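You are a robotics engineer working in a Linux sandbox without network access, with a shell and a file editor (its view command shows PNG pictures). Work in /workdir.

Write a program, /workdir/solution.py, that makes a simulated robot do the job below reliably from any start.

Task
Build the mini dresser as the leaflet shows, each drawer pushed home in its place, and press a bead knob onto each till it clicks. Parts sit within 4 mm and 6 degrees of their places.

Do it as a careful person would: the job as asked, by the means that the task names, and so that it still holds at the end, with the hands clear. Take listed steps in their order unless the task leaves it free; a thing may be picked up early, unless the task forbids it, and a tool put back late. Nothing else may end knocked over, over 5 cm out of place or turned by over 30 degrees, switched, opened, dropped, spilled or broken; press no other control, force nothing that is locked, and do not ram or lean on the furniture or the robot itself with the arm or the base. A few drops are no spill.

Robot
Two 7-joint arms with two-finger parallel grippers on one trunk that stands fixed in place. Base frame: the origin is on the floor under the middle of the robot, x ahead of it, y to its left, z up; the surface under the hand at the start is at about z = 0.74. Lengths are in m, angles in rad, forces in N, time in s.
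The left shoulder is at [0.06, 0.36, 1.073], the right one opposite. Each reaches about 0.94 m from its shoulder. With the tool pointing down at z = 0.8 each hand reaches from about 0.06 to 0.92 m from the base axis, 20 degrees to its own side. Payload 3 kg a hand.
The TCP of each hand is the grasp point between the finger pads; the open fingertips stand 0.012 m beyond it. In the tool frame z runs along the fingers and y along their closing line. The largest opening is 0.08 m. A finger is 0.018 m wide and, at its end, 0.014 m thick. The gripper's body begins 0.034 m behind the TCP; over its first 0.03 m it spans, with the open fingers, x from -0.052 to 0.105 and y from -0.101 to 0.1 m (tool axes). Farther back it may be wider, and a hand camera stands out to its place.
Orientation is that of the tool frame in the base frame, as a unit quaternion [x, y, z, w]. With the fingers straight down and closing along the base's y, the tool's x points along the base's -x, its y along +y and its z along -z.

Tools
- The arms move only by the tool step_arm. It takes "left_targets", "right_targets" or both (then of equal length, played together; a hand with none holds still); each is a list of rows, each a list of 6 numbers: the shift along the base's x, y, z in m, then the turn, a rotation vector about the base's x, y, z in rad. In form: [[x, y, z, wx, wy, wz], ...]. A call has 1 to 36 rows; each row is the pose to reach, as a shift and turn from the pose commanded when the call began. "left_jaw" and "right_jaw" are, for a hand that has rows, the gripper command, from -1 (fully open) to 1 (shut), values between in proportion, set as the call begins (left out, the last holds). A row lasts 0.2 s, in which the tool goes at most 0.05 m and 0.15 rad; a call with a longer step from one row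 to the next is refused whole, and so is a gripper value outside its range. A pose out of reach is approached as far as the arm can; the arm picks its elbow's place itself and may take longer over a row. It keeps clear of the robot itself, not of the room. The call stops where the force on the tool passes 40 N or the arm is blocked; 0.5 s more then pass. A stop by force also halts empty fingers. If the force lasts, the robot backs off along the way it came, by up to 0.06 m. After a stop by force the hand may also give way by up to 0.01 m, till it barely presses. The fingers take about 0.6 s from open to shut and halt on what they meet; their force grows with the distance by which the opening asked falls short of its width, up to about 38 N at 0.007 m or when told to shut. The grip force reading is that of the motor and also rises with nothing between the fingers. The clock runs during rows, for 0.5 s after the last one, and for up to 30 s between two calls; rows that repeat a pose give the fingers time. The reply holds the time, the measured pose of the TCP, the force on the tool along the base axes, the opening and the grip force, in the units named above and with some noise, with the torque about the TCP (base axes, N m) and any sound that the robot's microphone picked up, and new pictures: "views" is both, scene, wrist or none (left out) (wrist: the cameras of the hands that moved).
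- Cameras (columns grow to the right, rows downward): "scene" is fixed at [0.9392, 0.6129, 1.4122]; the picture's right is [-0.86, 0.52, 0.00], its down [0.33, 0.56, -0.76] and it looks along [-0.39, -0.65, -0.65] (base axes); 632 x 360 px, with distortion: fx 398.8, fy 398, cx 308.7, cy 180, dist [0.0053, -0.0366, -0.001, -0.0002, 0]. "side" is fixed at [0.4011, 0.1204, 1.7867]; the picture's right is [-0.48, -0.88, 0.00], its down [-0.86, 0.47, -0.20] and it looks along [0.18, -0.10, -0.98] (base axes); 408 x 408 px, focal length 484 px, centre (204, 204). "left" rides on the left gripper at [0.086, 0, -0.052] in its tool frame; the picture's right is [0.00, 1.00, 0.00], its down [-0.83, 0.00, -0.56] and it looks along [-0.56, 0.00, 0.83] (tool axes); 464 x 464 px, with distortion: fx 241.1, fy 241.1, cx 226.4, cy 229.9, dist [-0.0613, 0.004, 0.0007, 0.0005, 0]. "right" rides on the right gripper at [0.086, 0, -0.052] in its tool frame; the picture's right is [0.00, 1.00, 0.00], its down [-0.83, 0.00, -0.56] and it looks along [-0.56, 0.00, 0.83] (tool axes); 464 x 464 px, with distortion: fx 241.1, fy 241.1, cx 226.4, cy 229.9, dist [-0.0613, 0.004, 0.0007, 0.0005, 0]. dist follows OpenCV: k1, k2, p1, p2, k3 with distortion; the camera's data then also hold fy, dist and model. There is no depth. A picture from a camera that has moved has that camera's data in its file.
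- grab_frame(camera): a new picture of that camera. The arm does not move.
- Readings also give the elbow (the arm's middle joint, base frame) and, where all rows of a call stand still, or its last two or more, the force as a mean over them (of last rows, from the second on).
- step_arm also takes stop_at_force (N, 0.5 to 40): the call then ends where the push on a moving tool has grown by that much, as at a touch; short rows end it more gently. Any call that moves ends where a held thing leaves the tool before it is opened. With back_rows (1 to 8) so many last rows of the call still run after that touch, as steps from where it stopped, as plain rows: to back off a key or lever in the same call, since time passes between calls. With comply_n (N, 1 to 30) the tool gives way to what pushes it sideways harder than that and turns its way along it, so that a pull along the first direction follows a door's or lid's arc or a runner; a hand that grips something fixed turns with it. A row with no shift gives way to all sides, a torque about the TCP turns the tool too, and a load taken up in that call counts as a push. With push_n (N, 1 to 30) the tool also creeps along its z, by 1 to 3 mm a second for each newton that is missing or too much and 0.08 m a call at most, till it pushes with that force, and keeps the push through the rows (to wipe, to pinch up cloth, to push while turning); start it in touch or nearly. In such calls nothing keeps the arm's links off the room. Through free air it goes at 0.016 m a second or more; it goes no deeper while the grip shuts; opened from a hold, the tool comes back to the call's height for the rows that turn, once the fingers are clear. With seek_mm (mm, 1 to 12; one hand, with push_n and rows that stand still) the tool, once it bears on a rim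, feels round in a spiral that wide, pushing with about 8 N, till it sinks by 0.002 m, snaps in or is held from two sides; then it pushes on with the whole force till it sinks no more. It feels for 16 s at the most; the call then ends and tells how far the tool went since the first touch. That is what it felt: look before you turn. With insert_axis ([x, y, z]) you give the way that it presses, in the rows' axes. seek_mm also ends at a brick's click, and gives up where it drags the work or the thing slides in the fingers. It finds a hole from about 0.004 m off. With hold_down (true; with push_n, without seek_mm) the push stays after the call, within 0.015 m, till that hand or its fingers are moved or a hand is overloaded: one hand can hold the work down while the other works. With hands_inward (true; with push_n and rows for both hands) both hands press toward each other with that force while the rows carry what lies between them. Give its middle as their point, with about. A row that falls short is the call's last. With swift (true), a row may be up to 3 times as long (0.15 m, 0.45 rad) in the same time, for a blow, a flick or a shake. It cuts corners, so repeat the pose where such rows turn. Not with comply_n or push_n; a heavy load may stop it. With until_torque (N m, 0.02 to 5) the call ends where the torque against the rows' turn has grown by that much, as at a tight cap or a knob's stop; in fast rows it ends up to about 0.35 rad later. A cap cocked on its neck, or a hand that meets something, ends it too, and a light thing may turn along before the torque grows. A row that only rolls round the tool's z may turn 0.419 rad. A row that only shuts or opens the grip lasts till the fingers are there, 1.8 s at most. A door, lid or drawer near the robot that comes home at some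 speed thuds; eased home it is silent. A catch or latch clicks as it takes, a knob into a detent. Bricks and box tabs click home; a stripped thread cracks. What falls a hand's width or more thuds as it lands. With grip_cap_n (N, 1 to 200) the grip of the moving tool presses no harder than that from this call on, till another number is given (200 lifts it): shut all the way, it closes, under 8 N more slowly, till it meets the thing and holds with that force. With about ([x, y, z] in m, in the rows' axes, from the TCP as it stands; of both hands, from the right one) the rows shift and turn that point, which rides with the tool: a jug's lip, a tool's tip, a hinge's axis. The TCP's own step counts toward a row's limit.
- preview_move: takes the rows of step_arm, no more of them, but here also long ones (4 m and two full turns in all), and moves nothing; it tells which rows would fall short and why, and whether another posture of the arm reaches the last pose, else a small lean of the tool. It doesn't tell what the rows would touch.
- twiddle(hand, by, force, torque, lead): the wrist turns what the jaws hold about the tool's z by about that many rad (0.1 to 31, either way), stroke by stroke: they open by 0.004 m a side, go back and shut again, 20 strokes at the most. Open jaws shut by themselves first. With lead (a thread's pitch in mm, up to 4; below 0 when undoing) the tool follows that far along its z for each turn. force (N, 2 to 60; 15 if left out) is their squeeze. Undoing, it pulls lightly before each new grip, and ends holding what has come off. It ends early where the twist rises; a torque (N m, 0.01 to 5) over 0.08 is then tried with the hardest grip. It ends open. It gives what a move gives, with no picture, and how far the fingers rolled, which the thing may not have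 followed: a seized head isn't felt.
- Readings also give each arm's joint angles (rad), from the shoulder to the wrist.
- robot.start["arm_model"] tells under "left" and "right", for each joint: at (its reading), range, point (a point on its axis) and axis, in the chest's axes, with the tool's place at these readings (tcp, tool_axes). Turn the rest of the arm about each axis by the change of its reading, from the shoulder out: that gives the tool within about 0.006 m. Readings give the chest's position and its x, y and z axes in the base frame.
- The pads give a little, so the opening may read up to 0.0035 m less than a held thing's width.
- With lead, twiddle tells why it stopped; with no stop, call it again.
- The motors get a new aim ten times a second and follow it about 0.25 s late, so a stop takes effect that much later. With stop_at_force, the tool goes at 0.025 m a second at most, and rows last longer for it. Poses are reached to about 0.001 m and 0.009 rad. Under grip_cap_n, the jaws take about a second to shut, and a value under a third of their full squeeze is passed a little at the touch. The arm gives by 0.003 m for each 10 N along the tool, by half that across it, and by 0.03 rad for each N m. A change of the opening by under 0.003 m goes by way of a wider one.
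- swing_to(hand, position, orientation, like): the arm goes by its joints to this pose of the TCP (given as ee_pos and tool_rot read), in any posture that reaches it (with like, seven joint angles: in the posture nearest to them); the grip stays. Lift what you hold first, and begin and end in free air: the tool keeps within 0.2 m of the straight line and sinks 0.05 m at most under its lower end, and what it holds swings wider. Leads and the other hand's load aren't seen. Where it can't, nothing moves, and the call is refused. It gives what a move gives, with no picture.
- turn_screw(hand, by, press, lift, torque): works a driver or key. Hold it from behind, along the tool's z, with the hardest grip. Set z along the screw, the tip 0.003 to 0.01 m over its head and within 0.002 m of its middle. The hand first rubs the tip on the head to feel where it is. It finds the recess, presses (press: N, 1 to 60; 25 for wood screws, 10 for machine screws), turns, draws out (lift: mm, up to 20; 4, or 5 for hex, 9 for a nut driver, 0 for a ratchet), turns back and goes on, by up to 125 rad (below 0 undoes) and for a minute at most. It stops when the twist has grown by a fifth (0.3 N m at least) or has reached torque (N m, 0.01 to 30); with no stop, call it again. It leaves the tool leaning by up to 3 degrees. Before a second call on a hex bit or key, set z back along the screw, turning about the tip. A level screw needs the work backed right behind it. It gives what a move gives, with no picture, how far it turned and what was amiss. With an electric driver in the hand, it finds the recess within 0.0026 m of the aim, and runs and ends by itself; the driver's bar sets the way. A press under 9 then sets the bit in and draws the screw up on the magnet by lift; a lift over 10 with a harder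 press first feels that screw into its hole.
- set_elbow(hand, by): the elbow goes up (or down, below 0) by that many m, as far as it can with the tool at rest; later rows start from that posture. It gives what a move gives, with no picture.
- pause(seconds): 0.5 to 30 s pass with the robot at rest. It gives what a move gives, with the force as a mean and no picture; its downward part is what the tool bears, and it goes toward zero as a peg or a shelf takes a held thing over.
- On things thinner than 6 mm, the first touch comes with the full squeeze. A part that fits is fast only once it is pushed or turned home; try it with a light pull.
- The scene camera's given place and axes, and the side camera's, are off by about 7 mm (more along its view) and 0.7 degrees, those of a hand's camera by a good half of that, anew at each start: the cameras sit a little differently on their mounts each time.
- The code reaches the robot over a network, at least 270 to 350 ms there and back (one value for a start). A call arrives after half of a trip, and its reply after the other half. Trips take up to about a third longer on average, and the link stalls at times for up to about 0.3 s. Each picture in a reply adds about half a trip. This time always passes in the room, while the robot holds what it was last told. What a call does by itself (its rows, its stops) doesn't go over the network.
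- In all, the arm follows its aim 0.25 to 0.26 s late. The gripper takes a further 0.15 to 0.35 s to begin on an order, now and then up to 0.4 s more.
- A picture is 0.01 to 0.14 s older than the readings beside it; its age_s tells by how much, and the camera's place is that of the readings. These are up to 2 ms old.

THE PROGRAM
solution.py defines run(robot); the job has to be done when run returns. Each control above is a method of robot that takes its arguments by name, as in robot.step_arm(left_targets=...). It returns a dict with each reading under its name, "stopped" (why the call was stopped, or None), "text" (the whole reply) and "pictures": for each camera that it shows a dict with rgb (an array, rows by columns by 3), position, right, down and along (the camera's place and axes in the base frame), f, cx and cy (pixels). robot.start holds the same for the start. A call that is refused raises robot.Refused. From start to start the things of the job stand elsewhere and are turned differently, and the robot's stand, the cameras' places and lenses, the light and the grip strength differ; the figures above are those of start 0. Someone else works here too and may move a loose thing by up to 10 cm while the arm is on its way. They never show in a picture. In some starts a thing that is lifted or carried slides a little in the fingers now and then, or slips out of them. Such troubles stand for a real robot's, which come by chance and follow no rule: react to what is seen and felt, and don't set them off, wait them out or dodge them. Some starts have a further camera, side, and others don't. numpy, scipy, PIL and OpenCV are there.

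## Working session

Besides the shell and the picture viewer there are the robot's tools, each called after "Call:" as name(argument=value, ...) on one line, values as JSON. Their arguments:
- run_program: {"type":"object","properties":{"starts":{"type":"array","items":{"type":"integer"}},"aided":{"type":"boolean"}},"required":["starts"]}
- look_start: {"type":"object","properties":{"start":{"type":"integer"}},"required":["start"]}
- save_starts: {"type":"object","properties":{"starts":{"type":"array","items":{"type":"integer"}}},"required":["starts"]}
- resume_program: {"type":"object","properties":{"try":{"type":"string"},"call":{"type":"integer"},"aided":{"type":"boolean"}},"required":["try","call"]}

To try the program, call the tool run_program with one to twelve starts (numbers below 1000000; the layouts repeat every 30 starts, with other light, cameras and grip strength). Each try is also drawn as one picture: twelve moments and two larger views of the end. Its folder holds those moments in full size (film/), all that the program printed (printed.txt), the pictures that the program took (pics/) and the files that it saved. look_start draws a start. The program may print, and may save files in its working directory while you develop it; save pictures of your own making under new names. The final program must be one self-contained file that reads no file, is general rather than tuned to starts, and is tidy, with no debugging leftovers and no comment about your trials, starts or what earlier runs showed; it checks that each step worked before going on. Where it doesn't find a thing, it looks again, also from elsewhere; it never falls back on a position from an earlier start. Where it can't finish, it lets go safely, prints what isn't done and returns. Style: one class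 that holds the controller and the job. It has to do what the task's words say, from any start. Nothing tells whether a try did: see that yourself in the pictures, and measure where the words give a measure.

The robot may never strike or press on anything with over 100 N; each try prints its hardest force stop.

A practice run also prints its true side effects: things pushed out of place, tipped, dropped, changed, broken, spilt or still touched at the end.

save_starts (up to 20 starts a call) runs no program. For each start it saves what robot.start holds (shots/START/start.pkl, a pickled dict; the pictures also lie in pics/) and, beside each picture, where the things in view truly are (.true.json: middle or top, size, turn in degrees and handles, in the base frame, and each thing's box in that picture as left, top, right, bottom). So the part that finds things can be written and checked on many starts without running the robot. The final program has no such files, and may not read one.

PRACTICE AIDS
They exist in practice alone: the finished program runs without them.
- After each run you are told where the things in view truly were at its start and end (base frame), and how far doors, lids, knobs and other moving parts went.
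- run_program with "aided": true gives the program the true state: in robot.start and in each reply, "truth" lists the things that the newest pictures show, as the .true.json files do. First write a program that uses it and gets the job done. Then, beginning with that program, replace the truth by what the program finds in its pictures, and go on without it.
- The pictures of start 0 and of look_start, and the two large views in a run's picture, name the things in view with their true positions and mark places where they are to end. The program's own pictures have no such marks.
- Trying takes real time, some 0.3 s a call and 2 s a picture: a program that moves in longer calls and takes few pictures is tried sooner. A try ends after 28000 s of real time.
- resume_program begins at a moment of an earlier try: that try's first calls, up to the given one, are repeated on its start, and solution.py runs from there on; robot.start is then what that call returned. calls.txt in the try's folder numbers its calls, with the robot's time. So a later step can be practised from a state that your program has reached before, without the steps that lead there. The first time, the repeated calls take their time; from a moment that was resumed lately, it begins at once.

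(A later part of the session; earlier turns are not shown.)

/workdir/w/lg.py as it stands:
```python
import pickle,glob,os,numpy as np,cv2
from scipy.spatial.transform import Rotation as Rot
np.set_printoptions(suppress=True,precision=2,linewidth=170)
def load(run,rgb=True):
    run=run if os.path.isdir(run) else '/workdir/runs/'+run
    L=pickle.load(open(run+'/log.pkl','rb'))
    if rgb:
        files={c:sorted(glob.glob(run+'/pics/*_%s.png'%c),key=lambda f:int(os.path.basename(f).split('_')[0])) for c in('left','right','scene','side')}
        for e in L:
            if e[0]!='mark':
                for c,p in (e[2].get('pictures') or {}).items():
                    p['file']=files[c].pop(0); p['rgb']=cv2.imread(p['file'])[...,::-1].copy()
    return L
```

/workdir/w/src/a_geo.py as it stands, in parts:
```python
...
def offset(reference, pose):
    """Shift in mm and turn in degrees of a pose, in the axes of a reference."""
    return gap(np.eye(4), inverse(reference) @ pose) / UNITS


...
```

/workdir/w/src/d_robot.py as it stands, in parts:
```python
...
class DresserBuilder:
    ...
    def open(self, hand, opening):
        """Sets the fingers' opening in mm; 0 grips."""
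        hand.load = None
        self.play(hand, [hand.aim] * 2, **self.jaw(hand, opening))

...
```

```bash
cd /workdir/w && sed -n 340,670p src/d_robot.py
```

```text
        self.mark('lower', hand.load.name, offset(target, hand.load.pose), hand.force)  #DBG
        if hand.load.pose[2, 3] - target[2, 3] < 2 * MM:
            return True
        self.move(hand, self.bearing(hand, raised(target, height + 4)), pace=10)
        return False

    def release(self, hand, lift=50):
        self.open(hand, hand.clear)
        self.move(hand, raised(hand.aim, lift), pace=25)

    def set_down(self, hand, target):
        """Puts the load down gently, on whatever it meets first."""
        self.travel(hand, self.bearing(hand, raised(target, 22)))
        self.feel(hand, self.bearing(hand, raised(target, 5)), 3, 3)
        if np.linalg.norm(hand.force) < 2 and hand.load.pose[2, 3] - target[2, 3] < 6 * MM:
            self.feel(hand, self.bearing(hand, raised(target, -1.5)), 3, 1.5)
        self.release(hand)

    def confirm(self, part, views, within=(3, 4)):
        """Checks that a part sits in its place."""
        if not self.fit(part, views, (2, 2, 1, 1, 1, 1.5)):
            raise RuntimeError(f'the {part.name} is not seen in its place')
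        if (apart(self.seat(part), part.pose) > within).any():
            raise RuntimeError(f'the {part.name} is not home')

    # ------------------------------------------------------------ the steps

    @staticmethod
    def nudges(step):
        """Offsets to try in turn, in two directions."""
        return step * np.array([(0, 0), (0, 0), (0, 1), (0, -1), (1, 0), (-1, 0), (0, 2), (0, -2)])

    def stand_guard(self):
        """Puts the right hand where its camera sees the dresser from the side."""
        self.travel(self.right, viewpoint(self.site(0, 0, 45), 410, 55, 33), 80)

    def stand_panel(self, part):
        hand = self.left
        grips = [tool(25, 0, 39, 180)] if part.name == 'back panel' else [tool(-10, 0, 39, 0, 5), tool(-10, 0, 39)]
        self.pick(hand, part, lambda _: [(grip, 5, 24) for grip in grips], 28, at(y=-30))
        self.stand_guard()
        self.travel(hand, self.bearing(hand, self.seat(part) @ at(x=-14, z=28)))
        for shift in self.nudges(0.9):
            self.gauge(hand, self.watch())
            if self.lower(hand, self.seat(part) @ at(*shift), 18):
                self.release(hand, 55)
                return self.confirm(part, self.watch())
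        raise RuntimeError(f'the {part.name} does not go into its groove')

    def bay(self, part, views):
        """A shelf's or drawer's seat, centred between the two uprights as they stand."""
        seat, sway = self.seat(part), []
        for name in 'middle panel', 'left panel' if part.seat[1, 3] > 0 else 'right panel':
            panel = self.kit[name]
            self.fit(panel, views, (0.5, 0.7, 0, 0.7, 0, 0.4), (3, 1.5, 1.5))
            front = np.array([-40 * MM, 0, part.seat[2, 3] - panel.seat[2, 3]])
            sway.append(apply(inverse(self.seat(panel)) @ panel.pose, front)[1] / MM)
        self.mark('sway', part.name, sway)  #DBG
        return seat @ at(y=np.clip(np.mean(sway), -2, 2))

    def entered(self, part):
        """Whether a shelf or drawer already lies in its bay, short of home."""
        x, y, z, *turn = offset(self.seat(part), part.pose)
        return self.left.load is not part and not part.loose and x > -42 and max(abs(y), abs(z), *np.abs(turn)) < 5

    def shelf_grips(self, part):
        flip = at(yaw=0 if part.pose[0, 0] > 0 else 180)
        part.pose = part.pose @ flip
        return [(tool(-37.5, 0, 4, 0, tilt), 54, 78) for tilt in (14, 11, 8, 5, 2)]

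    def enter_shelf(self, part):
        hand = self.left
        self.pick(hand, part, self.shelf_grips, 15)
        self.stand_guard()
        self.travel(hand, self.bearing(hand, self.seat(part) @ at(x=-100, z=4)))
        for dz, dy in self.nudges(1.2):
            views = self.watch()
            self.gauge(hand, views)
            bay = self.bay(part, views) @ at(0, dy, 2.5 + dz)
            self.move(hand, self.bearing(hand, bay @ at(x=-88)), pace=10)
            self.feel(hand, self.bearing(hand, bay @ at(x=-22)), 4, 4)
            self.mark('enter', part.name, offset(self.seat(part), part.pose), hand.force)  #DBG
            if offset(bay, part.pose)[0] > -25:
                self.move(hand, raised(hand.aim, -1.7 - dz), pace=1.5)
                self.open(hand, 68)
                return self.move(hand, moved(hand.aim, -35 * MM * bay[:3, 0]), pace=15)
            self.move(hand, self.bearing(hand, bay @ at(x=-100)), pace=15)
        raise RuntimeError(f'the {part.name} does not go onto its rails')

    def slide_shelf(self, part):
        hand = self.left
        if not self.entered(part):
            self.enter_shelf(part)
        self.travel(hand, self.seat(part) @ tool(-95, 0, 7.5, 0, 22), 10)
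        self.move(hand, self.seat(part) @ tool(-60, 0, 7.5, 0, 22), pace=7, stop_at_force=4)
        self.feel(hand, self.seat(part) @ tool(-55.3, 0, 7.5, 0, 22), 2.5, 1.2)
        self.move(hand, self.seat(part) @ tool(-100, 0, 25, 0, 22), pace=25)
        part.pose = self.seat(part)
        self.confirm(part, self.watch())

    def top_grips(self, part):
        grips = [(tool(0, 0, 20, yaw), 13 if yaw % 180 else 44, 36 if yaw % 180 else 68) for yaw in (0, 90, 180, 270)]
        return sorted(grips, key=lambda grip: abs(coordinates(part.pose @ grip[0], -70)[3] + 60) - 2 * grip[1])

    def orient_top(self, part):
        """Shows the top's underside to the right camera, to learn on which side its back groove runs."""
        hand = self.left
        yaw = coordinates(hand.aim, -70)[3]
        shown = self.plinth.pose @ tool(-175, 50, 135, -180 if yaw < -135 else -90 if yaw < -45 else 0, 0, -38)
        self.travel(hand, shown)
        for lean in 56, 62:
            view = self.look(self.right, viewpoint(part.pose[:3, 3], 370, 78, lean), 80)
            self.fit(part, [view], (5, 5, 5, 2, 2, 2))
            back, front = (shade(view, part.pose, [(x + dx, y, -6) for dx in (-1.5, 0, 1.5)
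                                                   for y in (-40, -30, -20, 20, 30, 40)]) for x in (41.5, -41.5))
            self.mark('under', back, front)  #DBG
            if min(back, front) < 0.85 * max(back, front):
                break
        else:
            raise RuntimeError('the grooves under the top are not seen')
        if back > front:
            hand.hold, hand.grip, hand.source = (pose @ at(yaw=180) for pose in (hand.hold, hand.grip, hand.source))
        self.stand_guard()

    def panel_tops(self, views):
        """The top's seat, centred on the panels' upper edges as they stand."""
        shifts = []
        for panel in self.built[:4]:
            self.fit(panel, views, (0.7, 0.7, 0.3, 1, 0.5, 0.4), (4, 2, 1.5))
            edge = panel.rest * MM * Z
            shifts.append((apply(panel.pose, edge) - apply(self.seat(panel), edge))[:2])
        self.mark('tops', np.array(shifts) / MM)  #DBG
        return moved(self.seat(self.kit['top']), np.r_[(np.min(shifts, 0) + np.max(shifts, 0)) / 2, 0])

    def fit_top(self, part):
        hand = self.left
        self.pick(hand, part, self.top_grips, 30)
        self.orient_top(part)
        self.travel(hand, self.bearing(hand, self.seat(part) @ at(z=30)))
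        for shift in self.nudges(1.0):
            views = self.watch()
            self.gauge(hand, views)
            if self.lower(hand, self.panel_tops(views) @ at(*shift), 12, 1.2):
                self.release(hand, 50)
                return self.confirm(part, self.watch())
        raise RuntimeError('the top does not go onto the panels')

    def orient_knob(self, part, view):
        """Turns a bead's model so that its hole is at the right end."""
        end = 8.5 * np.sign(offset(part.pose, view.camera)[0])
        ring = [(end, np.cos(angle), np.sin(angle)) for angle in np.arange(8) * 45 * DEG]
        inner, outer = (shade(view, part.pose, np.array(ring) * (1, radius, radius)) for radius in (0.8, 3.8))
        self.mark('hole', part.name, inner / outer, end)  #DBG
        if (inner < 0.68 * outer) != (end > 0):
            part.pose = part.pose @ at(yaw=180)
            self.fit(part, [view], (2, 2, 1, 0, 0, 3))

    def stand_by(self):
        """Puts the left hand beside the dresser, leaning towards its front."""
        hand = self.left
        if abs(coordinates(hand.aim, -70)[3] - FRONT[0]) > 60 or coordinates(hand.aim, -70)[4] < 20:
            self.travel(hand, self.plinth.pose @ tool(-120, 30, 214, FRONT[0]))
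            self.travel(hand, self.plinth.pose @ tool(-130, 60, 200, *FRONT))
        self.travel(hand, self.plinth.pose @ tool(-140, 210, 165, *FRONT))

    def pass_over(self, part, grips, lift, stand_off=np.eye(4)):
        """The right hand brings a part in front of the dresser."""
        self.stand_by()
        self.pick(self.right, part, lambda _: grips, lift, stand_off)
        self.set_down(self.right, self.plinth.pose @ at(*HANDOVER, part.rest - self.plinth.rest))
        self.travel(self.right, self.plinth.pose @ tool(-130, -290, 170))

    def enter_drawer(self, part):
        hand = self.left
        self.pass_over(part, [(tool(0, 0, 4, yaw), 52, 76) for yaw in (0, 180)]
                       + [(tool(-35, 0, 17, yaw), 5, 26) for yaw in (90, -90)], 15)
        self.pick(hand, part, lambda _: [(tool(-35, 0, 4, *FRONT), 54, 80)], 15)
        self.travel(hand, self.bearing(hand, self.seat(part) @ at(x=-112, z=3)))
        for dz, dy in self.nudges(1.0):
            view = self.look(hand)
            self.register(view)
            if (self.gauge(hand, [view]) > (9, 9)).any():
                raise RuntimeError(f'the {part.name} has slid in the fingers')
            bay = self.bay(part, [view]) @ at(0, dy, 1.8 + dz)
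            self.move(hand, self.bearing(hand, bay @ at(x=-96)), pace=10)
            self.feel(hand, self.bearing(hand, bay @ at(x=-22)), 4, 4)
            self.mark('enter', part.name, offset(self.seat(part), part.pose), hand.force)  #DBG
            if offset(bay, part.pose)[0] > -30:
                self.open(hand, 68)
                self.move(hand, moved(hand.aim, -25 * MM * bay[:3, 0]), pace=15)
                return bay @ at(0, -dy, -1.8 - dz)
            self.move(hand, self.bearing(hand, bay @ at(x=-112)), pace=15)
        raise RuntimeError(f'the {part.name} does not go into its bay')

    def face(self, part):
        """A picture of the dresser's front, around a part's place."""
        seat = self.seat(part)
        view = self.look(self.left, moved(self.plinth.pose @ tool(-150, 0, 10, *FRONT), part.seat[:3, 3] * (0, 1, 0.8)))
        self.register(view)
        return view

    def insert_drawer(self, part):
        """Slides a drawer in by its front plate, then steers it home by its peg."""
        hand = self.left
        bay = self.bay(part, [self.face(part)]) if self.entered(part) else self.enter_drawer(part)

        def pinch(depth, dy=0.0):
            return bay @ at(depth, dy) @ tool(-52.5, 0, 3.3, *FRONT)

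        self.travel(hand, pinch(-34), 16)
        self.move(hand, pinch(-8.5), pace=6, stop_at_force=4)
        self.open(hand, 0)
        for dy in 0, 0.7, -0.7, 1.4, -1.4:
            self.move(hand, pinch(-8, dy), pace=2)
            self.feel(hand, pinch(-0.5, dy), 2.5, 0.7)
            self.mark('home', part.name, offset(pinch(0), hand.pose), hand.force, hand.opening)  #DBG
            if offset(bay, hand.pose)[0] - offset(bay, pinch(0))[0] > -2.5:
                break
        self.open(hand, 14)
        self.move(hand, moved(hand.aim, -30 * MM * bay[:3, 0]), pace=20)
        part.pose = self.seat(part)
        self.confirm(part, [self.face(part)])

    def press_knob(self, part):
        hand, drawer = self.left, self.kit[part.name.replace('knob', 'drawer')]
        self.pass_over(part, [(tool(2, 0, 6.5, yaw), 16, 40) for yaw in (0, 180)], 12, at(x=25))
        self.pick(hand, part, lambda _: [(tool(-7, 0, 8.5, *FRONT), 16, 40)], 12)
        self.travel(hand, self.bearing(hand, self.seat(part) @ at(x=-75)))
        for count, (dz, dy) in enumerate(self.nudges(1.0)):
            if count % 2 == 0:
                self.move(hand, self.bearing(hand, self.seat(part) @ at(x=-75)), pace=25)
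                view = self.look(hand)
                self.register(view)
                self.fit(drawer, [view], (1.5, 1, 0.3, 0, 0, 0.7), (4, 2, 1.5))
                if (self.gauge(hand, [view]) > (4, 12)).any():
                    raise RuntimeError(f'the {part.name} has slid in the fingers')
            peg = self.seat(part) @ at(0, offset(self.seat(part), drawer.pose @ at(x=-44))[1] + dy, dz)
            self.move(hand, self.bearing(hand, peg @ at(x=-10)), pace=20)
            if self.snap(hand, peg):
                self.open(hand, 30)
                self.move(hand, moved(hand.aim, -30 * MM * peg[:3, 0]), pace=20)
                part.pose = self.seat(part)
                return self.confirm(part, [self.face(part)], (3, 30))
            self.move(hand, self.bearing(hand, peg @ at(x=-11)), pace=4)
        raise RuntimeError(f'the {part.name} does not click on')

    def snap(self, hand, peg):
        """Presses the bead onto its peg. Returns whether it clicked."""
        self.feel(hand, self.bearing(hand, peg @ at(x=-2)), 2.5, 0.7)
        self.mark('peg', hand.load.name, offset(peg, hand.load.pose), hand.force, 'snap' in self.text)  #DBG
        while 'snap' not in self.text:
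            if not -4 < offset(peg, hand.load.pose)[0] < 3 or hand.force @ peg[:3, 0] < -6:
                return False
            self.play(hand, [moved(hand.aim, 0.7 * MM * peg[:3, 0])] * 2)
            self.mark('peg', hand.load.name, offset(peg, hand.load.pose), hand.force, 'snap' in self.text)  #DBG
        return True

    # ------------------------------------------------------------ the job

    def attempt(self, step, part):
        """Runs a step till it works. Returns whether it did."""
        for count in range(ATTEMPTS):
            try:
                self.mark('step', part.name, count)  #DBG
                step(part)
                self.built.append(part)
                return True
            except (RuntimeError, self.robot.Refused) as setback:
                print(f'{part.name}: {setback}')
                self.mark('setback', part.name, str(setback))  #DBG
                self.let_go(count == ATTEMPTS - 1 or step in (self.insert_drawer, self.press_knob))
        return False

    def let_go(self, unload):
        """Frees the hands after a setback; a load goes back to where it was taken from."""
        for hand in self.hands:
            with suppress(RuntimeError, self.robot.Refused):
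                if hand.load and unload:
                    self.set_down(hand, hand.source)

    def parts(self, kind):
        return [part for part in self.kit.values() if part.name.endswith(kind)]

    def assemble(self):
        self.survey()
        self.find_carcass()
        for step, kind in (self.stand_panel, 'panel'), (self.slide_shelf, 'shelf'), (self.fit_top, 'top'):
            for part in self.parts(kind):
                if not self.attempt(step, part):
                    return
        self.stand_by()
        self.search(self.right, self.parts('drawer'), [viewpoint(self.site(-55, -220, 0), 260, 0, -15)])
        drawers = [self.attempt(self.insert_drawer, part) for part in self.parts('drawer')]
        knobs = [part for part, fitted in zip(self.parts('knob'), drawers) if fitted]
        self.stand_by()
        self.search(self.right, knobs, [viewpoint(self.site(x, -335, -10), 190, 0, -10) for x in (-60, -120, 0)])
        for part in knobs:
            self.attempt(self.press_knob, part)

    def run(self):
        try:
            self.assemble()
        except (RuntimeError, self.robot.Refused) as setback:
            print(setback)
        for hand in self.hands if self.plinth.pose is not None else ():
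            with suppress(RuntimeError, self.robot.Refused):
                turn = coordinates(hand.aim, -70 * hand.side)[3:]
                self.travel(hand, self.plinth.pose @ tool(-140, 270 * hand.side, 200, *turn))
        missing = [part.name for part in list(self.kit.values())[1:] if not any(part is done for done in self.built)]
        print('Not done: ' + ', '.join(missing) if missing else 'The dresser is built.')

    def mark(self, *what):  #DBG
        self.robot.mark(*what)  #DBG

    def note(self, kind, part, before, score, views):  #DBG
        self.mark(kind, part.name, before, part.pose, score, [view.number for view in views], {other.name: other.pose for other in self.around()})  #DBG


def run(robot):
    robot = _Rec(robot)  #DBG
    try: DresserBuilder(robot).run()  #DBG
    finally: robot.save()  #DBG
    return  #DBG
    DresserBuilder(robot).run()
```

```bash
cd /workdir/w && sed -i "s/if not l.startswith(('left_','right_','chest','time_s','stops so far'))/if not l.startswith(('left_','right_','chest','time_s','stops so far','left joints','right joints'))/" lv.py && ls /workdir/runs | tail -12 && cat vt.py | head -60
```

```text
012_start46
012_start49
012_start51
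012_start52
012_start56
012_start57
013_start60
013_start62
013_start63
013_start65
013_start73
013_start81
from lg import *
for _f in('a_geo','b_kit','c_fit'): exec(compile(open('/workdir/w/src/%s.py'%_f).read(),_f,'exec'))
def views(run):
    L=load(run); out=[]; tag='start'; O=None; last=None
    for e in L:
        if e[0]=='mark':
            if e[2][0]=='tag': tag=e[2][1]
            if e[2][0]=='O': O=e[2][1]
            continue
        if 'time_s' in e[2]: last=e[2]
        for c,p in (e[2].get('pictures') or {}).items():
            v=develop(p); v.hand=c; v.tag=tag; v.truth=e[2].get('truth'); v.raw=p['rgb']; v.last=last; v.file=p['file']; out.append(v)
    return out,O
def draw(v,items,others=[],s=3,reach=None,crop=True):
    im=cv2.resize(v.raw,None,fx=s,fy=s,interpolation=cv2.INTER_CUBIC); allp=[]
    for it in items:
        loc,px,n,cnt=find_edges(v,it,[o for o in others+items if o is not it],reach or 1.5)
        if not len(loc): continue
        q=project(v,apply(it.pose,loc)); allp.append(q)
        for a,b in zip(q,px):
            cv2.circle(im,tuple(((a+.5)*s*16-8).astype(int)),12,(255,0,0),-1,cv2.LINE_AA,4)
            if reach: cv2.circle(im,tuple(((b+.5)*s*16-8).astype(int)),12,(0,255,255),-1,cv2.LINE_AA,4)
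    return im
def ortho(v,o,a,b,ra,rb,res=0.2):
    A,B=np.meshgrid(np.arange(ra[0],ra[1],res),np.arange(rb[0],rb[1],res))
    uv=project(v,(np.array(o)+MM*(A[...,None]*np.array(a)+B[...,None]*np.array(b))).reshape(-1,3)).reshape(*A.shape,2).astype(np.float32)
    im=cv2.remap(v.raw,uv,None,cv2.INTER_CUBIC)
    for t in np.arange(np.ceil(ra[0]/10)*10,ra[1],10):
        u=int(round((t-ra[0])/res)); im[::5,u:u+1]=255; cv2.putText(im,'%d'%t,(u+1,10),0,0.35,(255,0,0),1)
    for t in np.arange(np.ceil(rb[0]/10)*10,rb[1],10):
        u=int(round((t-rb[0])/res)); im[u:u+1,::5]=255; cv2.putText(im,'%d'%t,(1,u-1),0,0.35,(255,0,0),1)
    return im
def save(n,im): cv2.imwrite(n,np.ascontiguousarray(im[...,::-1]))
def calib(vv,pl,others=[],sp=None):
    spread=np.r_[[4*MM]*3,[0.8*DEG]*3,20*MM,20*MM,2*MM,0,0,5*DEG] if sp is None else sp
    x=np.zeros(12); P0=pl.pose.copy()
    for reach in(16,8,4,2,1.5):
        pl.pose=P0@twist(x[6:])
        for v in vv: v.camera=v.given@twist(x[:6])
        E=[find_edges(v,pl,others,reach) for v in vv]
        def mis(x):
            P=P0@twist(x[6:]); C=twist(x[:6])
            return np.concatenate([((project(v,apply(P,e[0]),v.given@C)-e[1])*e[2]).sum(1) for v,e in zip(vv,E)])
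        x=solve(mis,spread,x,max(0.3,reach/5))
    pl.pose=P0@twist(x[6:]); r=mis(x)
    return x,r,E
def cviews(n):
    vs,O=views('012_start%s'%n); cors=pickle.load(open('/workdir/w/cors.pkl','rb'))
    vs=[v for v in vs if v.hand in('left','right')]
    for v in vs: v.camera=v.given@cors[str(n),v.hand][0]
    return vs,O,cors[str(n),'left'][1]

def truekit(O,P,vs):
    K=make_kit(); K['plinth'].pose=P; o=frame(O+[0,0,.748])
    for n,a in{'back panel':at(-65,190,57,90),'right panel':at(25,140,57),'middle panel':at(25,190,57),'left panel':at(25,240,57),'right shelf':at(-110,335,11.5),'left shelf':at(15,335,11.5),
        'pink drawer':at(-117,-245,21),'teal drawer':at(8,-155,21),'orange drawer':at(-117,-155,21),'blue drawer':at(8,-245,21),
        'pink knob':at(-153.5,-335,8.1),'teal knob':at(-93.5,-335,8.1),'orange knob':at(-33.5,-335,8.1),'blue knob':at(26.5,-335,8.1)}.items(): K[n].pose=o@a
    t=[t for v in vs for t in v.truth or [] if t['name']=='dresser top'][0]
    K['top'].pose=at(t['centre'][0]*1e3,t['centre'][1]*1e3,754,t['yaw']+90)
    for v in vs:
```

```bash
cd /workdir/w && python lv.py 013_start62 | cut -c1-420 | tail -12; echo ----; python lv.py 013_start65 | cut -c1-420 | tail -8; echo ----; python lv.py 013_start81 'back' -a | cut -c1-330 | head -40
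```

```text
#27 step back panel 0
  #35 85s r r17 [-155.4 -268.1 222.6 44.6 11.4 17.4] F [0.1 0.0 0.2] w80.3 the right forearm leant on something, up to 27 N | stopped in row 12 (right hand): the arm was blocked (forearm on something outside) q [0.7, -0.7, -0.46, 3.01, -0.13, 0.49, -0.34]
   setback back panel the right arm was stopped
#35 step back panel 1
  #36 87s r r7 [-156.1 -264.8 220.9 45.7 12.6 18.2] F [0.0 0.1 -0.8] w80.3 the right forearm leant on something, up to 41 N | hardest press of base, trunk or arm so far: 40 N | stopped in row 3 (right hand): the arm was blocked (forearm on something outside) q [0.7, -0.7, -0.46, 3.03, -0.13, 0.45, -0.36]
   setback back panel the right arm was stopped
  #37 88s l r1 [-64.9 214.5 97.0 -90.2 -0.0 -0.2] F [-0.5 -0.6 -0.8] w4.5 the right forearm leant on something, up to 27 N | hardest press of base, trunk or arm so far: 40 N q [0.2, 0.05, 0.04, 2.66, -0.0, 0.43, -1.33]
  #38 90s l r6 [-63.8 214.6 80.6 -90.2 -0.0 -0.2] F [-1.3 0.2 0.3] w4.5 the right forearm leant on something, up to 26 N | hardest press of base, trunk or arm so far: 40 N q [0.2, 0.11, 0.04, 2.65, -0.01, 0.38, -1.32]
  #40 94s l r2 [-63.5 214.4 76.6 -90.2 -0.2 -0.1] F [-0.3 -0.4 0.2] w23.7 the right forearm leant on something, up to 26 N | hardest press of base, trunk or arm so far: 40 N q [0.2, 0.12, 0.04, 2.65, -0.01, 0.38, -1.33]
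  #41 96s l r4 [-64.7 214.4 126.3 -90.2 -0.2 -0.1] F [0.2 0.0 0.1] w23.7 the right forearm leant on something, up to 29 N | hardest press of base, trunk or arm so far: 40 N q [0.19, -0.03, 0.05, 2.65, 0.01, 0.52, -1.34]
  #42 97s l r4 [-93.0 235.3 153.6 -90.1 -0.2 -0.1] F [-2.3 -1.2 2.3] w23.7 the right forearm leant on something, up to 46 N | hardest press of base, trunk or arm so far: 44 N | stopped in row 3 (right hand): the arm was blocked (forearm on something outside) q [0.18, -0.19, 0.03, 2.74, 0.01, 0.6, -1.38]
  #43 100s r r1 [-138.8 -270.5 199.6 45.9 12.4 18.3] F [-0.5 0.0 0.9] w80.3 the right forearm leant on something, up to 29 N | hardest press of base, trunk or arm so far: 44 N q [0.72, -0.56, -0.49, 3.0, -0.03, 0.35, -0.48]
----
  #13 31s r r17 [-138.9 -304.8 239.2 12.3 0.1 0.0] F [0.5 -0.6 0.4] w80.0 the right forearm leant on something, up to 31 N | stopped in row 16 (right hand): the arm was blocked (forearm on something outside) q [0.65, -0.48, -0.23, 2.73, -0.14, 0.89, 0.31]
----
#27 step back panel 0
  #29 74s l r25 [-94.2 214.2 141.1 -89.8 -0.2 -0.0] F [0.2 -1.2 -0.5] w24.1  
  #31 75s l r2 [-62.7 212.7 122.5 -89.8 -0.2 -0.0] F [-0.5 0.8 0.5] w24.1  
  #32 78s l r10 [-65.7 214.9 76.7 -89.8 -0.2 -0.0] F [0.0 -0.5 -0.6] w24.1  
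  #33 80s l r2 [-65.8 215.2 76.9 -89.8 0.3 -0.3] F [1.0 0.4 -0.5] w4.7  
  #34 82s l r4 [-66.5 214.1 104.9 -89.8 0.2 -0.3] F [-0.3 0.4 0.2] w4.7  
  #35 86s r r17 [-157.8 -226.5 207.1 59.6 18.1 27.7] F [-0.2 -0.7 0.6] w80.2  
  #36 90s l r12 [26.7 15.2 114.2 -90.3 0.2 -0.0] F [-0.9 -0.4 -0.2] w4.7 left hand out of reach, approached as far as the arm can: row 12 (row 12: the arm is stretched; short by 0.015 m and 0.0 rad) q [0.42, 1.28, 0.31, 0.53, -0.3, 1.36, -0.99]
   slid back panel [0.4 0.1 0.4 -0.0 -0.3 0.0]
  #39 92s l r3 [28.6 18.7 109.9 -90.2 0.2 -0.0] F [0.1 0.1 -0.7] w4.7 left hand out of reach, approached as far as the arm can: row 2 (row 2: the arm is stretched; short by 0.011 m and 0.0 rad) q [0.44, 1.3, 0.28, 0.49, -0.28, 1.37, -1.01]
  #40 94s l r17 [29.8 20.6 100.6 -90.2 0.2 -0.0] F [-0.4 0.3 0.1] w4.7 left hand out of reach, approached as far as the arm can: row 5 (row 5: the arm is stretched; short by 0.004 m and 0.0 rad) q [0.47, 1.32, 0.14, 0.47, -0.14, 1.36, -1.04]
   lower back panel [-4.9 11.7 17.8 -0.2 -0.3 -0.2] [-0.4 0.3 0.1]
  #41 95s l r3 [31.0 22.9 101.8 -89.9 0.1 -0.2] F [-0.6 0.6 -1.5] w4.7 left hand out of reach, approached as far as the arm can: row 2 (row 2: the arm is stretched; short by 0.007 m and 0.0 rad) q [0.47, 1.32, 0.14, 0.47, -0.14, 1.36, -1.04]
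   slid back panel [0.8 0.0 0.9 -0.0 -0.6 0.1]
  #44 98s l r2 [31.7 23.7 101.6 -89.8 0.1 -0.2] F [0.3 0.3 -0.2] w4.7 left hand out of reach, approached as far as the arm can: row 1 (row 1: the arm is stretched; short by 0.005 m and 0.0 rad) q [0.46, 1.32, 0.14, 0.47, -0.14, 1.36, -1.04]
  #45 100s l r12 [32.8 24.5 94.8 -89.8 0.2 -0.3] F [-0.6 0.7 2.4] w4.7 left hand out of reach, approached as far as the arm can: row 5 (row 5: the arm is stretched; short by 0.003 m and 0.0 rad) | stopped in row 6 (left hand): TOUCH 
   lower back panel [-0.3 8.1 13.1 -0.2 -0.3 0.3] [-0.6 0.7 2.4]
  #46 101s l r2 [32.9 25.6 95.1 -89.8 0.1 -0.2] F [0.6 -0.3 0.8] w4.7 left hand out of reach, approached as far as the arm can: row 1 (row 1: the arm is stretched; short by 0.005 m and 0.0 rad) q [0.46, 1.31, 0.13, 0.5, -0.12, 1.33, -1.04]
   slid back panel [0.1 0.1 1.3 0.1 0.3 0.1]
  #49 104s l r1 [33.3 25.7 95.6 -90.1 0.2 -0.3] F [0.1 -0.3 -1.1] w4.7 left hand out of reach, approached as far as the arm can: row 1 (row 1: the arm is stretched; short by 0.008 m and 0.0 rad) q [0.46, 1.31, 0.13, 0.5, -0.12, 1.33, -1.04]
  #50 105s l r10 [33.4 25.9 94.7 -89.9 0.1 -0.2] F [0.8 0.0 1.0] w4.7 stopped in row 3 (left hand): TOUCH 
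   lower back panel [-0.3 7.0 14.1 -0.0 0.5 0.2] [0.8 0.0 1.0]
  #51 106s l r2 [33.2 25.9 95.3 -90.1 0.1 -0.2] F [-0.6 0.0 0.3] w4.7 left hand out of reach, approached as far as the arm can: row 1 (row 1: the arm is stretched; short by 0.004 m and 0.0 rad) q [0.48, 1.32, 0.08, 0.47, -0.08, 1.35, -1.05]
   slid back panel [0.1 0.1 1.0 0.1 0.6 0.2]
  #54 109s l r1 [33.7 26.8 95.5 -89.9 0.1 -0.2] F [-0.6 0.5 -0.4] w4.7 left hand out of reach, approached as far as the arm can: row 1 (row 1: the arm is stretched; short by 0.01 m and 0.017 rad) q [0.48, 1.31, 0.08, 0.49, -0.07, 1.34, -1.06]
  #55 110s l r10 [33.6 26.7 94.9 -90.0 0.1 -0.2] F [0.0 0.5 0.8] w4.7 stopped in row 3 (left hand): TOUCH 
   lower back panel [0.7 8.6 14.0 0.0 0.8 0.1] [0.0 0.5 0.8]
  #56 111s l r2 [33.4 27.0 95.4 -90.5 0.3 -0.0] F [0.7 -0.6 -0.1] w4.7 left hand out of reach, approached as far as the arm can: row 1 (row 1: the arm is stretched; short by 0.006 m and 0.0 rad) q [0.48, 1.36, 0.07, 0.4, -0.07, 1.38, -1.07]
   slid back panel [0.5 0.1 1.0 0.1 -0.4 0.1]
  #59 114s l r1 [34.1 27.7 96.1 -90.5 0.4 0.1] F [0.4 0.5 -0.9] w4.7 left hand out of reach, approached as far as the arm can: row 1 (row 1: the arm is stretched; short by 0.008 m and 0.0 rad) q [0.48, 1.36, 0.07, 0.4, -0.07, 1.38, -1.07]
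  #60 115s l r10 [34.1 28.1 94.9 -90.0 -0.0 -0.3] F [-0.3 0.5 -0.3] w4.7 stopped in row 3 (left hand): TOUCH 
   lower back panel [1.8 7.4 13.5 0.1 -0.1 0.1] [-0.3 0.5 -0.3]
  #61 116s l r2 [34.1 28.0 95.7 -90.0 0.2 -0.3] F [1.4 -1.5 -0.6] w4.7 left hand out of reach, approached as far as the arm can: row 1 (row 1: the arm is stretched; short by 0.005 m and 0.0 rad) q [0.48, 1.35, 0.07, 0.42, -0.07, 1.37, -1.06]
   slid back panel [0.6 0.1 1.1 0.1 0.0 0.1]
  #64 119s l r1 [34.5 28.1 95.8 -90.0 0.2 -0.3] F [0.4 -0.7 -0.3] w4.7 left hand out of reach, approached as far as the arm can: row 1 (row 1: the arm is stretched; short by 0.008 m and 0.0 rad) q [0.48, 1.35, 0.07, 0.42, -0.07, 1.37, -1.06]
  #65 120s l r10 [34.7 27.9 95.0 -90.0 -0.0 -0.2] F [1.0 -0.4 1.0] w4.7 stopped in row 3 (left hand): TOUCH 
   lower back panel [3.5 7.2 13.7 0.1 0.2 0.1] [1.0 -0.4 1.0]
  #66 121s l r2 [34.4 27.8 95.2 -90.0 -0.0 -0.3] F [-0.7 0.3 -0.4] w4.7 left hand out of reach, approached as far as the arm can: row 1 (row 1: the arm is stretched; short by 0.006 m and 0.0 rad) q [0.48, 1.3, 0.06, 0.51, -0.05, 1.33, -1.06]
   slid back panel [0.5 0.2 0.7 0.2 -0.2 0.1]
  #69 124s l r1 [34.6 27.8 95.6 -90.1 0.2 -0.3] F [-0.1 -0.1 -0.3] w4.7 left hand out of reach, approached as far as the arm can: row 1 (row 1: the arm is stretched; short by 0.007 m and 0.0 rad) q [0.48, 1.31, 0.05, 0.48, -0.05, 1.34, -1.06]
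```

```bash
cd /workdir/runs/013_start62 && ls . film | head -40; cat ../../w/ik.py
```

```text
.:
calls.txt
film
film.png
log.pkl
pics
printed.txt
solution.py

film:
00_0s.png
01_6s.png
02_20s.png
03_28s.png
04_34s.png
05_50s.png
06_56s.png
07_74s.png
08_81s.png
09_87s.png
10_100s.png
11_100s.png
import numpy as np,pickle
from scipy.spatial.transform import Rotation as Rot
from head import ori,RV
D=pickle.load(open('../shots/0/start.pkl','rb')); AM=D['arm_model']; CH=np.array(D['chest position'])
def fk(h,q):
    m=AM[h]; R=np.eye(3); t=np.zeros(3); pts=[];ax=[]
    for i in range(7):
        p=R@m['point'][i]+t; a=R@m['axis'][i]; pts.append(p+CH); ax.append(a)
        Q=RV(a/np.linalg.norm(a)*(q[i]-m['at'][i])); R=Q@R; t=Q@(t-p)+p
    return R@m['tcp']+t+CH,R@np.array(m['tool_axes']).T,np.array(pts),np.array(ax)
def ik(h,p,R,q=None,n=25):
    m=AM[h]; q=np.array(m['at']) if q is None else q.copy(); lo,hi=np.array(m['range']).T
    p0,R0,_,_=fk(h,q); w=Rot.from_matrix(R@R0.T).as_rotvec()
    for k in range(n+15):
        f=min(1,(k+1)/n); tp=p0+(p-p0)*f; tR=RV(w*f)@R0
        for it in range(2):
            x,X,pts,ax=fk(h,q); J=np.r_[np.cross(ax,x-pts).T,ax.T*.3]
            e=np.r_[tp-x,Rot.from_matrix(tR@X.T).as_rotvec()*.3]
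            Ji=J.T@np.linalg.inv(J@J.T+1e-4*np.eye(6))
            g=-0.05*(q-np.array([0,0,0,q[3],0,q[5],q[6]]))*np.array([0,0,1,0,0,0,0])+0.02*(1/np.maximum(q-lo,.05)**2-1/np.maximum(hi-q,.05)**2)*.1
            q=np.clip(q+Ji@e+(np.eye(7)-Ji@J)@np.clip(g,-.05,.05),lo,hi)
    x,X,pts,ax=fk(h,q)
    return q,np.linalg.norm(x-p),pts,np.minimum(q-lo,hi-q)
if __name__=='__main__':
  for name,h,off,yaw,tilt,roll in[('wide ins','left',(.0415,.03,.86),90,0,-20),('wide ins','left',(.0415,.03,.86),-90,0,-20),('wide high','left',(.0415,.03,.97),90,0,-20),('wide pick','left',(-.065,.22,.85),90,0,-20),('wide pick','left',(-.065,.22,.85),-90,0,-15),
     ('upr ins','left',(-.015,-.06,.86),0,20,0),('upr high','left',(-.015,-.06,.99),0,20,0),('upr pick','left',(.015,.237,.85),0,20,0),
     ('shelf pick','left',(-.145,.335,.765),-179,40,0),('shelf ins','left',(-.055,-.03,.82),-179,40,0),('shelf pre','left',(-.14,.03,.82),-179,40,0),
     ('drawer pick','right',(-.14,-.245,.78),179,36,0),('drawer ins','right',(-.06,.03,.8),179,36,0),('bead pick','right',(-.155,-.335,.764),179,50,0),('bead ins','right',(-.055,.03,.79),179,50,0),('bead ins','right',(-.1,-.03,.79),179,50,0)]:
    print(name,h,yaw,tilt,roll)
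    for O in[(.535,-.055),(.535,.095),(.735,-.055),(.735,.095)]:
        p=np.array(off)+[*O,0]
        q,_,_,_=ik(h,p+[-.05,0,.05],ori(yaw/2))
        q,_,_,_=ik(h,p+[-.05,0,.05],ori(yaw),q)
        q,e,pts,mg=ik(h,p,ori(yaw,tilt,roll),q)
        print('   ',O,'err %.4f'%e,q.round(2),'margin %.2f j%d'%(mg.min(),mg.argmin()+1),'wrist',pts[4].round(3))
```

```bash
cd /workdir/w && python - <<'E'
import cv2,numpy as np
a=cv2.imread('../runs/013_start62/film/09_87s.png'); import glob
b=cv2.imread(sorted(glob.glob('../runs/013_start65/film/*'))[-2])
print(a.shape,b.shape)
cv2.imwrite('a.png',np.vstack([a,b]))
E
cat ../runs/013_start62/printed.txt; python - <<'E'
import pickle,numpy as np
np.set_printoptions(precision=3,suppress=True)
D=pickle.load(open('/workdir/shots/0/start.pkl','rb'))
for k,v in D['arm_model']['right'].items(): print(k,np.array(v).tolist())
for r in('013_start62','013_start65'):
    L=pickle.load(open('/workdir/runs/%s/log.pkl'%r,'rb'))
    for e in L:
        if e[0]=='step_arm' and 'right_targets' in e[1]: print(r,e[2]['time_s'],e[2]['right_ee_pos'],e[2]['right_elbow'],e[2]['right_joint angles'],'leant' in e[2]['text'])
E
```

```text
(400, 640, 3) (400, 640, 3)
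back panel: the right arm was stopped
back panel: the right arm was stopped
Not done: back panel, right panel, middle panel, left panel, right shelf, left shelf, top, pink drawer, teal drawer, orange drawer, blue drawer, pink knob, teal knob, orange knob, blue knob
at [0.06301, -0.07889, 0.04049, 2.21116, 0.00367, 1.00915, 0.10105]
range [[-2.86234, 2.86234], [-1.72788, 1.72788], [-2.86234, 2.86234], [0.10472, 3.03687], [-2.86234, 2.86234], [-0.57596, 3.12414], [-3.64774, 2.07694]]
point [[0.06, -0.36, 0.0], [0.06, -0.36, 0.0], [0.0351, -0.3616, 0.315], [0.1169, -0.3531, 0.3215], [0.484, -0.3154, 0.1869], [0.484, -0.3154, 0.1869], [0.5715, -0.3065, 0.0799]]
axis [[0.0, 0.0, 1.0], [-0.063, 0.998, 0.0], [-0.0787, -0.005, 0.9969], [-0.1032, 0.9947, -0.0032], [0.8421, 0.0857, -0.5324], [-0.1013, 0.9949, 0.0], [0.0001, 0.0, -1.0]]
slides [False, False, False, False, False, False, False]
tcp [0.5715, -0.3065, -0.0201]
tool_axes [[-1.0, -0.0003, -0.0001], [-0.0003, 1.0, 0.0], [0.0001, 0.0, -1.0]]
013_start62 5.5 [0.4198, -0.2183, 1.0803] [-0.0196, -0.3782, 1.3892] [0.274, -0.506, 0.091, 2.55, 0.052, 1.096, 0.072] False
013_start62 14.3 [0.5328, 0.0424, 0.9573] [0.2547, -0.2499, 1.3111] [0.429, 0.508, 0.258, 1.639, 0.093, 1.285, 0.635] False
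013_start62 19.3 [0.5245, -0.0129, 0.9232] [0.2166, -0.2852, 1.3511] [0.265, 0.309, 0.386, 2.096, -0.164, 0.766, -0.557] False
013_start62 23.7 [0.4986, 0.0434, 0.8979] [0.2152, -0.2456, 1.3364] [0.545, 0.379, 0.204, 2.044, -0.11, 0.731, 0.813] False
013_start62 28.1 [0.5187, 0.0969, 0.9232] [0.214, -0.2105, 1.3177] [0.768, 0.464, 0.016, 1.819, -0.01, 0.862, 2.012] False
013_start62 33.5 [0.3847, -0.2941, 1.0151] [-0.041, -0.4388, 1.3735] [0.473, -0.644, -0.283, 2.806, -0.202, 0.97, 0.019] False
013_start62 85.2 [0.3795, -0.2234, 0.9878] [-0.0279, -0.4835, 1.3644] [0.698, -0.695, -0.456, 3.009, -0.131, 0.49, -0.344] True
013_start62 86.6 [0.3788, -0.2201, 0.9861] [-0.0285, -0.48, 1.3634] [0.705, -0.695, -0.463, 3.026, -0.134, 0.447, -0.36] True
013_start62 99.5 [0.3961, -0.2258, 0.9648] [0.0053, -0.4596, 1.38] [0.723, -0.562, -0.487, 3.002, -0.03, 0.346, -0.478] True
013_start65 4.1 [0.4207, -0.219, 1.0807] [-0.0123, -0.4028, 1.3893] [0.452, -0.504, -0.077, 2.548, -0.033, 1.096, 0.138] False
013_start65 11.3 [0.5275, 0.086, 0.9585] [0.2524, -0.215, 1.2929] [0.607, 0.574, 0.113, 1.513, 0.169, 1.33, 0.649] False
013_start65 16.2 [0.5181, 0.0315, 0.9244] [0.213, -0.2564, 1.3419] [0.51, 0.349, 0.206, 2.009, -0.098, 0.794, -0.536] False
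013_start65 20.5 [0.4925, 0.0866, 0.8989] [0.2058, -0.2112, 1.3235] [0.771, 0.435, 0.031, 1.939, -0.019, 0.77, 0.817] False
013_start65 24.6 [0.5135, 0.1407, 0.9242] [0.206, -0.1748, 1.2985] [0.967, 0.548, -0.154, 1.684, 0.103, 0.92, 1.991] False
013_start65 30.6 [0.3953, -0.2101, 1.0041] [0.0124, -0.4206, 1.3908] [0.646, -0.482, -0.232, 2.73, -0.138, 0.887, 0.314] True
013_start65 33.5 [0.3929, -0.1751, 0.9657] [0.0461, -0.3926, 1.3988] [0.691, -0.349, -0.194, 2.737, -0.099, 0.749, 0.367] False
```

View /workdir/w/a.png

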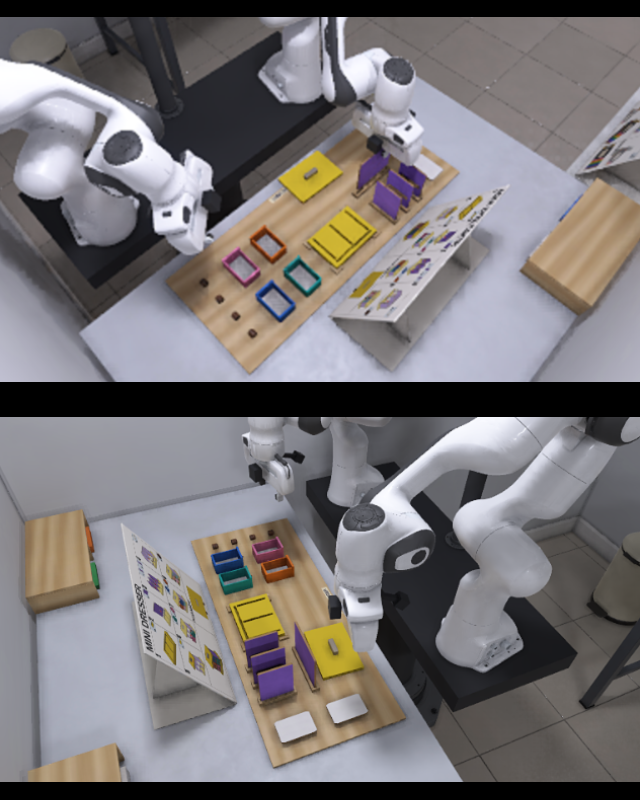

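```bash
cd /workdir/w && python lv.py 013_start60 'drawer' | cut -c1-300 | head -90; grep -n "tilt\|lean" proto.py | head -30
```

```text
#179 step pink drawer 0
   setback pink drawer the right hand has no free way
#192 step pink drawer 1
   setback pink drawer the right hand has no free way
#205 step teal drawer 0
   setback teal drawer the teal drawer slipped out of the fingers
#214 step teal drawer 1
  #215 416s l r1 [-140.2 209.5 165.3 -180.0 39.9 -0.0] F [0.0 0.3 0.1] w68.5 stopped in row 1 (right hand): the held thing left the tool q [0.01, 0.08, 0.19, 2.44, -1.99, 0.15, -1.0]
   setback teal drawer the left arm was stopped
#215 step orange drawer 0
   setback orange drawer the fingers did not close on the orange drawer
#235 step orange drawer 1
   setback orange drawer the fingers did not close on the orange drawer
#243 step blue drawer 0
  #252 485s r r18 [-158.6 0.2 47.5 0.3 -0.3 -0.0] F [-0.4 1.2 1.3] w51.4 stopped in row 18 (right hand): the force on the tool passed its limit at 40 N (the readings are from after the stop) q [0.79, 0.53, -0.14, 2.07, 0.14, 0.56, 0.55]
   setback blue drawer the right arm was stopped
#257 step blue drawer 1
  #266 511s r r18 [-156.3 1.7 47.0 0.4 -0.1 0.1] F [-0.3 -0.1 2.5] w51.3 stopped in row 18 (right hand): the force on the tool passed its limit at 40 N (the readings are from after the stop) q [0.77, 0.54, -0.12, 2.06, 0.12, 0.55, 0.57]
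   setback blue drawer the right arm was stopped
13:        if any(k in t['name'] for k in n) and (abs(c[1])<0.1 or not near): out.append('%s %s %d/%d'%(t['name'].split()[-1][:3],(c*1e3).round().astype(int),t['yaw'],t['tilt']))
```

```bash
cd /workdir/w && python - <<'E'
import pickle,glob,json,numpy as np
for s in range(30):
    fs=glob.glob('/workdir/shots/%d/**/*.true.json'%s,recursive=True)
    T={}
    for f in fs:
        j=json.load(open(f)); j=j if isinstance(j,list) else j.get('things',j)
        for t in j: T[t['name']]=t
    if s==0: print(list(T))
    k=[k for k in T if 'plinth' in k or 'base' in k]
    print(s,np.round(T[k[0]]['centre'][:2],3),np.round(np.array(T['dresser top']['centre'][:2])-T[k[0]]['centre'][:2],3),T['dresser top']['yaw'])
E
```

```text
['side panel', 'middle panel', 'wide panel', 'card shelf', 'dresser top', 'card drawer', 'bead knob', 'mini dresser board']Traceback (most recent call last):
  File "<stdin>", line 10, in <module>
IndexError: list index out of range
```

```bash
cd /workdir/w && python lv.py 013_start60 'pink drawer' -a -f | cut -c1-200 | head -34; python - <<'E'
import pickle,glob,json,numpy as np
for s in range(30):
    fs=glob.glob('/workdir/shots/%d/**/*.true.json'%s,recursive=True)
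    T={}
    for f in fs:
        j=json.load(open(f)); j=j if isinstance(j,list) else j.get('things',j)
        for t in j: T[t['name']]=t
    O=np.array(T['mini dresser board']['centre'][:2])+[0.07,0]
    print(s,np.round(O,3),np.round(np.array(T['dresser top']['centre'][:2])-O,3),T['dresser top']['yaw'],end=' | ')
E
```

```text
#179 step pink drawer 0
  #180 354s l r1 [-140.2 209.4 165.2 -180.0 39.9 -0.0] F [-0.3 1.0 -0.1] w68.5  
  #182 357s r r8 [-115.5 -248.7 71.1 0.2 -0.2 0.2] F [0.0 0.8 0.4] w76.2  
   fit pink drawer 0.63 v[59] at [-116.7 -245.8 4.6 -0.2 0.9 0.2] err [0.5 -0.3 0.0]
  #184 359s r r1 [-116.3 -245.8 54.1 0.1 -0.7 -0.2] F [-0.3 0.0 -0.9] w76.2  
  #185 362s r r10 [-116.0 -244.7 8.8 0.1 -0.8 -0.3] F [0.4 0.3 0.6] w76.2  
  #186 364s r r2 [-116.0 -244.8 8.9 0.1 -0.8 -0.2] F [0.1 -0.3 0.4] w51.3  
  #187 365s r r2 [-114.8 -245.1 23.1 0.1 -0.8 -0.3] F [-0.3 0.2 -0.7] w51.3  
   setback pink drawer the right hand has no free way
  #188 367s r r1 [-114.8 -244.7 31.1 0.1 -0.7 -0.2] F [0.5 -0.4 0.3] w51.3  
  #189 369s r r6 [-116.1 -245.8 14.0 0.2 -0.8 -0.2] F [0.7 -0.7 0.1] w51.3  
  #190 372s r r5 [-115.3 -246.2 8.8 0.1 -0.8 -0.3] F [1.2 0.6 0.1] w51.3 stopped in row 5 (right hand): TOUCH 
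  #191 373s r r2 [-115.3 -246.2 8.8 0.1 -0.8 -0.3] F [-0.3 -0.5 -1.3] w76.1  
  #192 375s r r4 [-115.8 -243.8 58.7 0.1 -0.8 -0.3] F [-0.2 0.2 0.3] w76.1  
#192 step pink drawer 1
  #193 376s l r1 [-140.2 209.4 165.3 -180.0 39.9 -0.0] F [-0.3 -0.5 0.8] w68.5  
  #195 378s r r1 [-113.9 -245.2 72.0 0.1 -0.8 -0.3] F [-0.2 -1.1 -0.7] w76.1  
   fit pink drawer 0.62 v[60] at [-115.6 -246.7 4.7 -0.2 1.0 -0.1] err [0.5 -0.2 0.2]
  #197 379s r r1 [-116.5 -246.2 54.6 0.2 -1.1 0.1] F [-0.4 -0.2 -0.5] w76.1  
  #198 382s r r10 [-115.3 -246.7 9.3 0.2 -1.1 0.1] F [-1.0 0.5 -0.2] w76.1  
  #199 385s r r2 [-115.4 -246.7 9.2 0.2 -1.1 0.1] F [-0.4 0.1 0.5] w51.5  
  #200 386s r r2 [-115.6 -246.6 23.7 0.2 -1.1 0.1] F [0.5 -0.2 -0.2] w51.5  
   setback pink drawer the right hand has no free way
  #201 388s r r1 [-115.7 -246.9 32.5 0.1 -0.8 -0.3] F [0.4 -0.1 0.1] w51.5  
  #202 390s r r6 [-114.4 -247.1 13.9 0.1 -0.8 -0.3] F [-0.1 0.1 0.3] w51.5  
  #203 392s r r5 [-114.6 -246.8 9.5 0.1 -0.8 -0.2] F [0.4 -0.2 -0.4] w51.5 stopped in row 5 (right hand): TOUCH 
  #204 394s r r2 [-114.7 -246.8 9.5 0.2 -0.8 -0.2] F [-0.5 -0.6 0.1] w76.5  
  #205 396s r r4 [-115.1 -245.7 59.5 0.1 -0.8 -0.2] F [-0.4 0.2 0.3] w76.5  
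0 [ 0.685 -0.005] [-0.175 -0.028] -176.0 | Traceback (most recent call last):
  File "<stdin>", line 8, in <module>
KeyError: 'mini dresser board'
```

```bash
cd /workdir/w && python - <<'E'
from lv import *
L=load('013_start60',False)
last=None
for e in L:
    if e[0]=='mark' and e[2][0] in('fit','spot') and e[2][1]=='pink drawer': last=e[2]; break
for e in L:
    if e[0]=='mark' and e[2][0]=='fit' and e[2][1]=='pink drawer': last=e[2]; break
P=last[6]['plinth']
for k,p in last[6].items(): print(k,offset(P,p))
E
python - <<'E'
import pickle,glob,json,numpy as np
for s in range(30):
    fs=glob.glob('/workdir/shots/%d/**/*.true.json'%s,recursive=True)
    T={}
    for f in fs:
        j=json.load(open(f)); j=j if isinstance(j,list) else j.get('things',j)
        for t in j: T[t['name']]=t
    O=np.array(T['wide panel']['centre'][:2])+[0.065,-0.19]
    print(s,np.round(O*1e3).astype(int),np.round((np.array(T['dresser top']['centre'][:2])-O)*1e3).astype(int),int(T['dresser top']['yaw']),end=' | ')
E
```

```text
plinth [0.0 0.0 0.0 0.0 0.0 0.0]
back panel [41.7 0.5 43.1 0.1 0.1 90.0]
right panel [-5.0 -60.7 42.8 -0.6 -0.2 -0.2]
middle panel [-4.7 0.1 43.7 0.2 -0.4 0.0]
left panel [-5.6 60.6 43.3 -0.0 -0.0 0.2]
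right shelf [-3.5 -29.7 46.7 0.1 -0.2 0.0]
left shelf [-4.0 30.6 46.7 0.0 -0.1 -0.2]
top [0.8 -0.1 97.3 -0.4 0.0 0.0]
pink drawer [-116.7 -245.8 4.6 -0.2 0.9 0.2]
teal drawer [8.5 -154.7 3.6 0.0 0.0 0.5]
orange drawer [-116.6 -156.4 3.6 0.0 0.0 0.1]
blue drawer [8.9 -245.3 3.0 0.0 0.0 0.2]
0 [685  -5] [-175  -28] -176 | 1 [585  45] [-176  143] -91 | 2 [535  45] [-197   80] 87 | 3 [735  45] [-163   25] -27 | 4 [585  95] [-170  -20] -162 | 5 [535  95] [-150  164] 87 | 6 [635  95] [-211  167] 91 | 7 [535  95] [-163  200] 75 | 8 [735  95] [-151   93] -87 | 9 [585  -5] [-151   57] -96 | 10 [585  95] [-160   -3] -20 | 11 [735  95] [-190  134] 78 | 12 [635  95] [-172  115] 143 | 13 [585 -55] [-163  190] -90 | 14 [585  -5] [-163  190] -90 | 15 [685  45] [-160  -10] 119 | 16 [585  95] [-170  151] -129 | 17 [685  45] [-176  146] 31 | 18 [635  45] [-163  190] -90 | 19 [535  45] [-163  190] -90 | 20 [635  95] [-176  159] -146 | 21 [735 -55] [-184  206] -103 | 22 [535  45] [-124  -29] -94 | 23 [685  45] [-193  206] -81 | 24 [735  45] [-163  190] -90 | 25 [535  95] [-183  131] -170 | 26 [585 -55] [-172  124] 12 | 27 [735  45] [-196   97] -98 | 28 [585  45] [-151   69] -75 | 29 [535  95] [-186  107] -109 | 
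```

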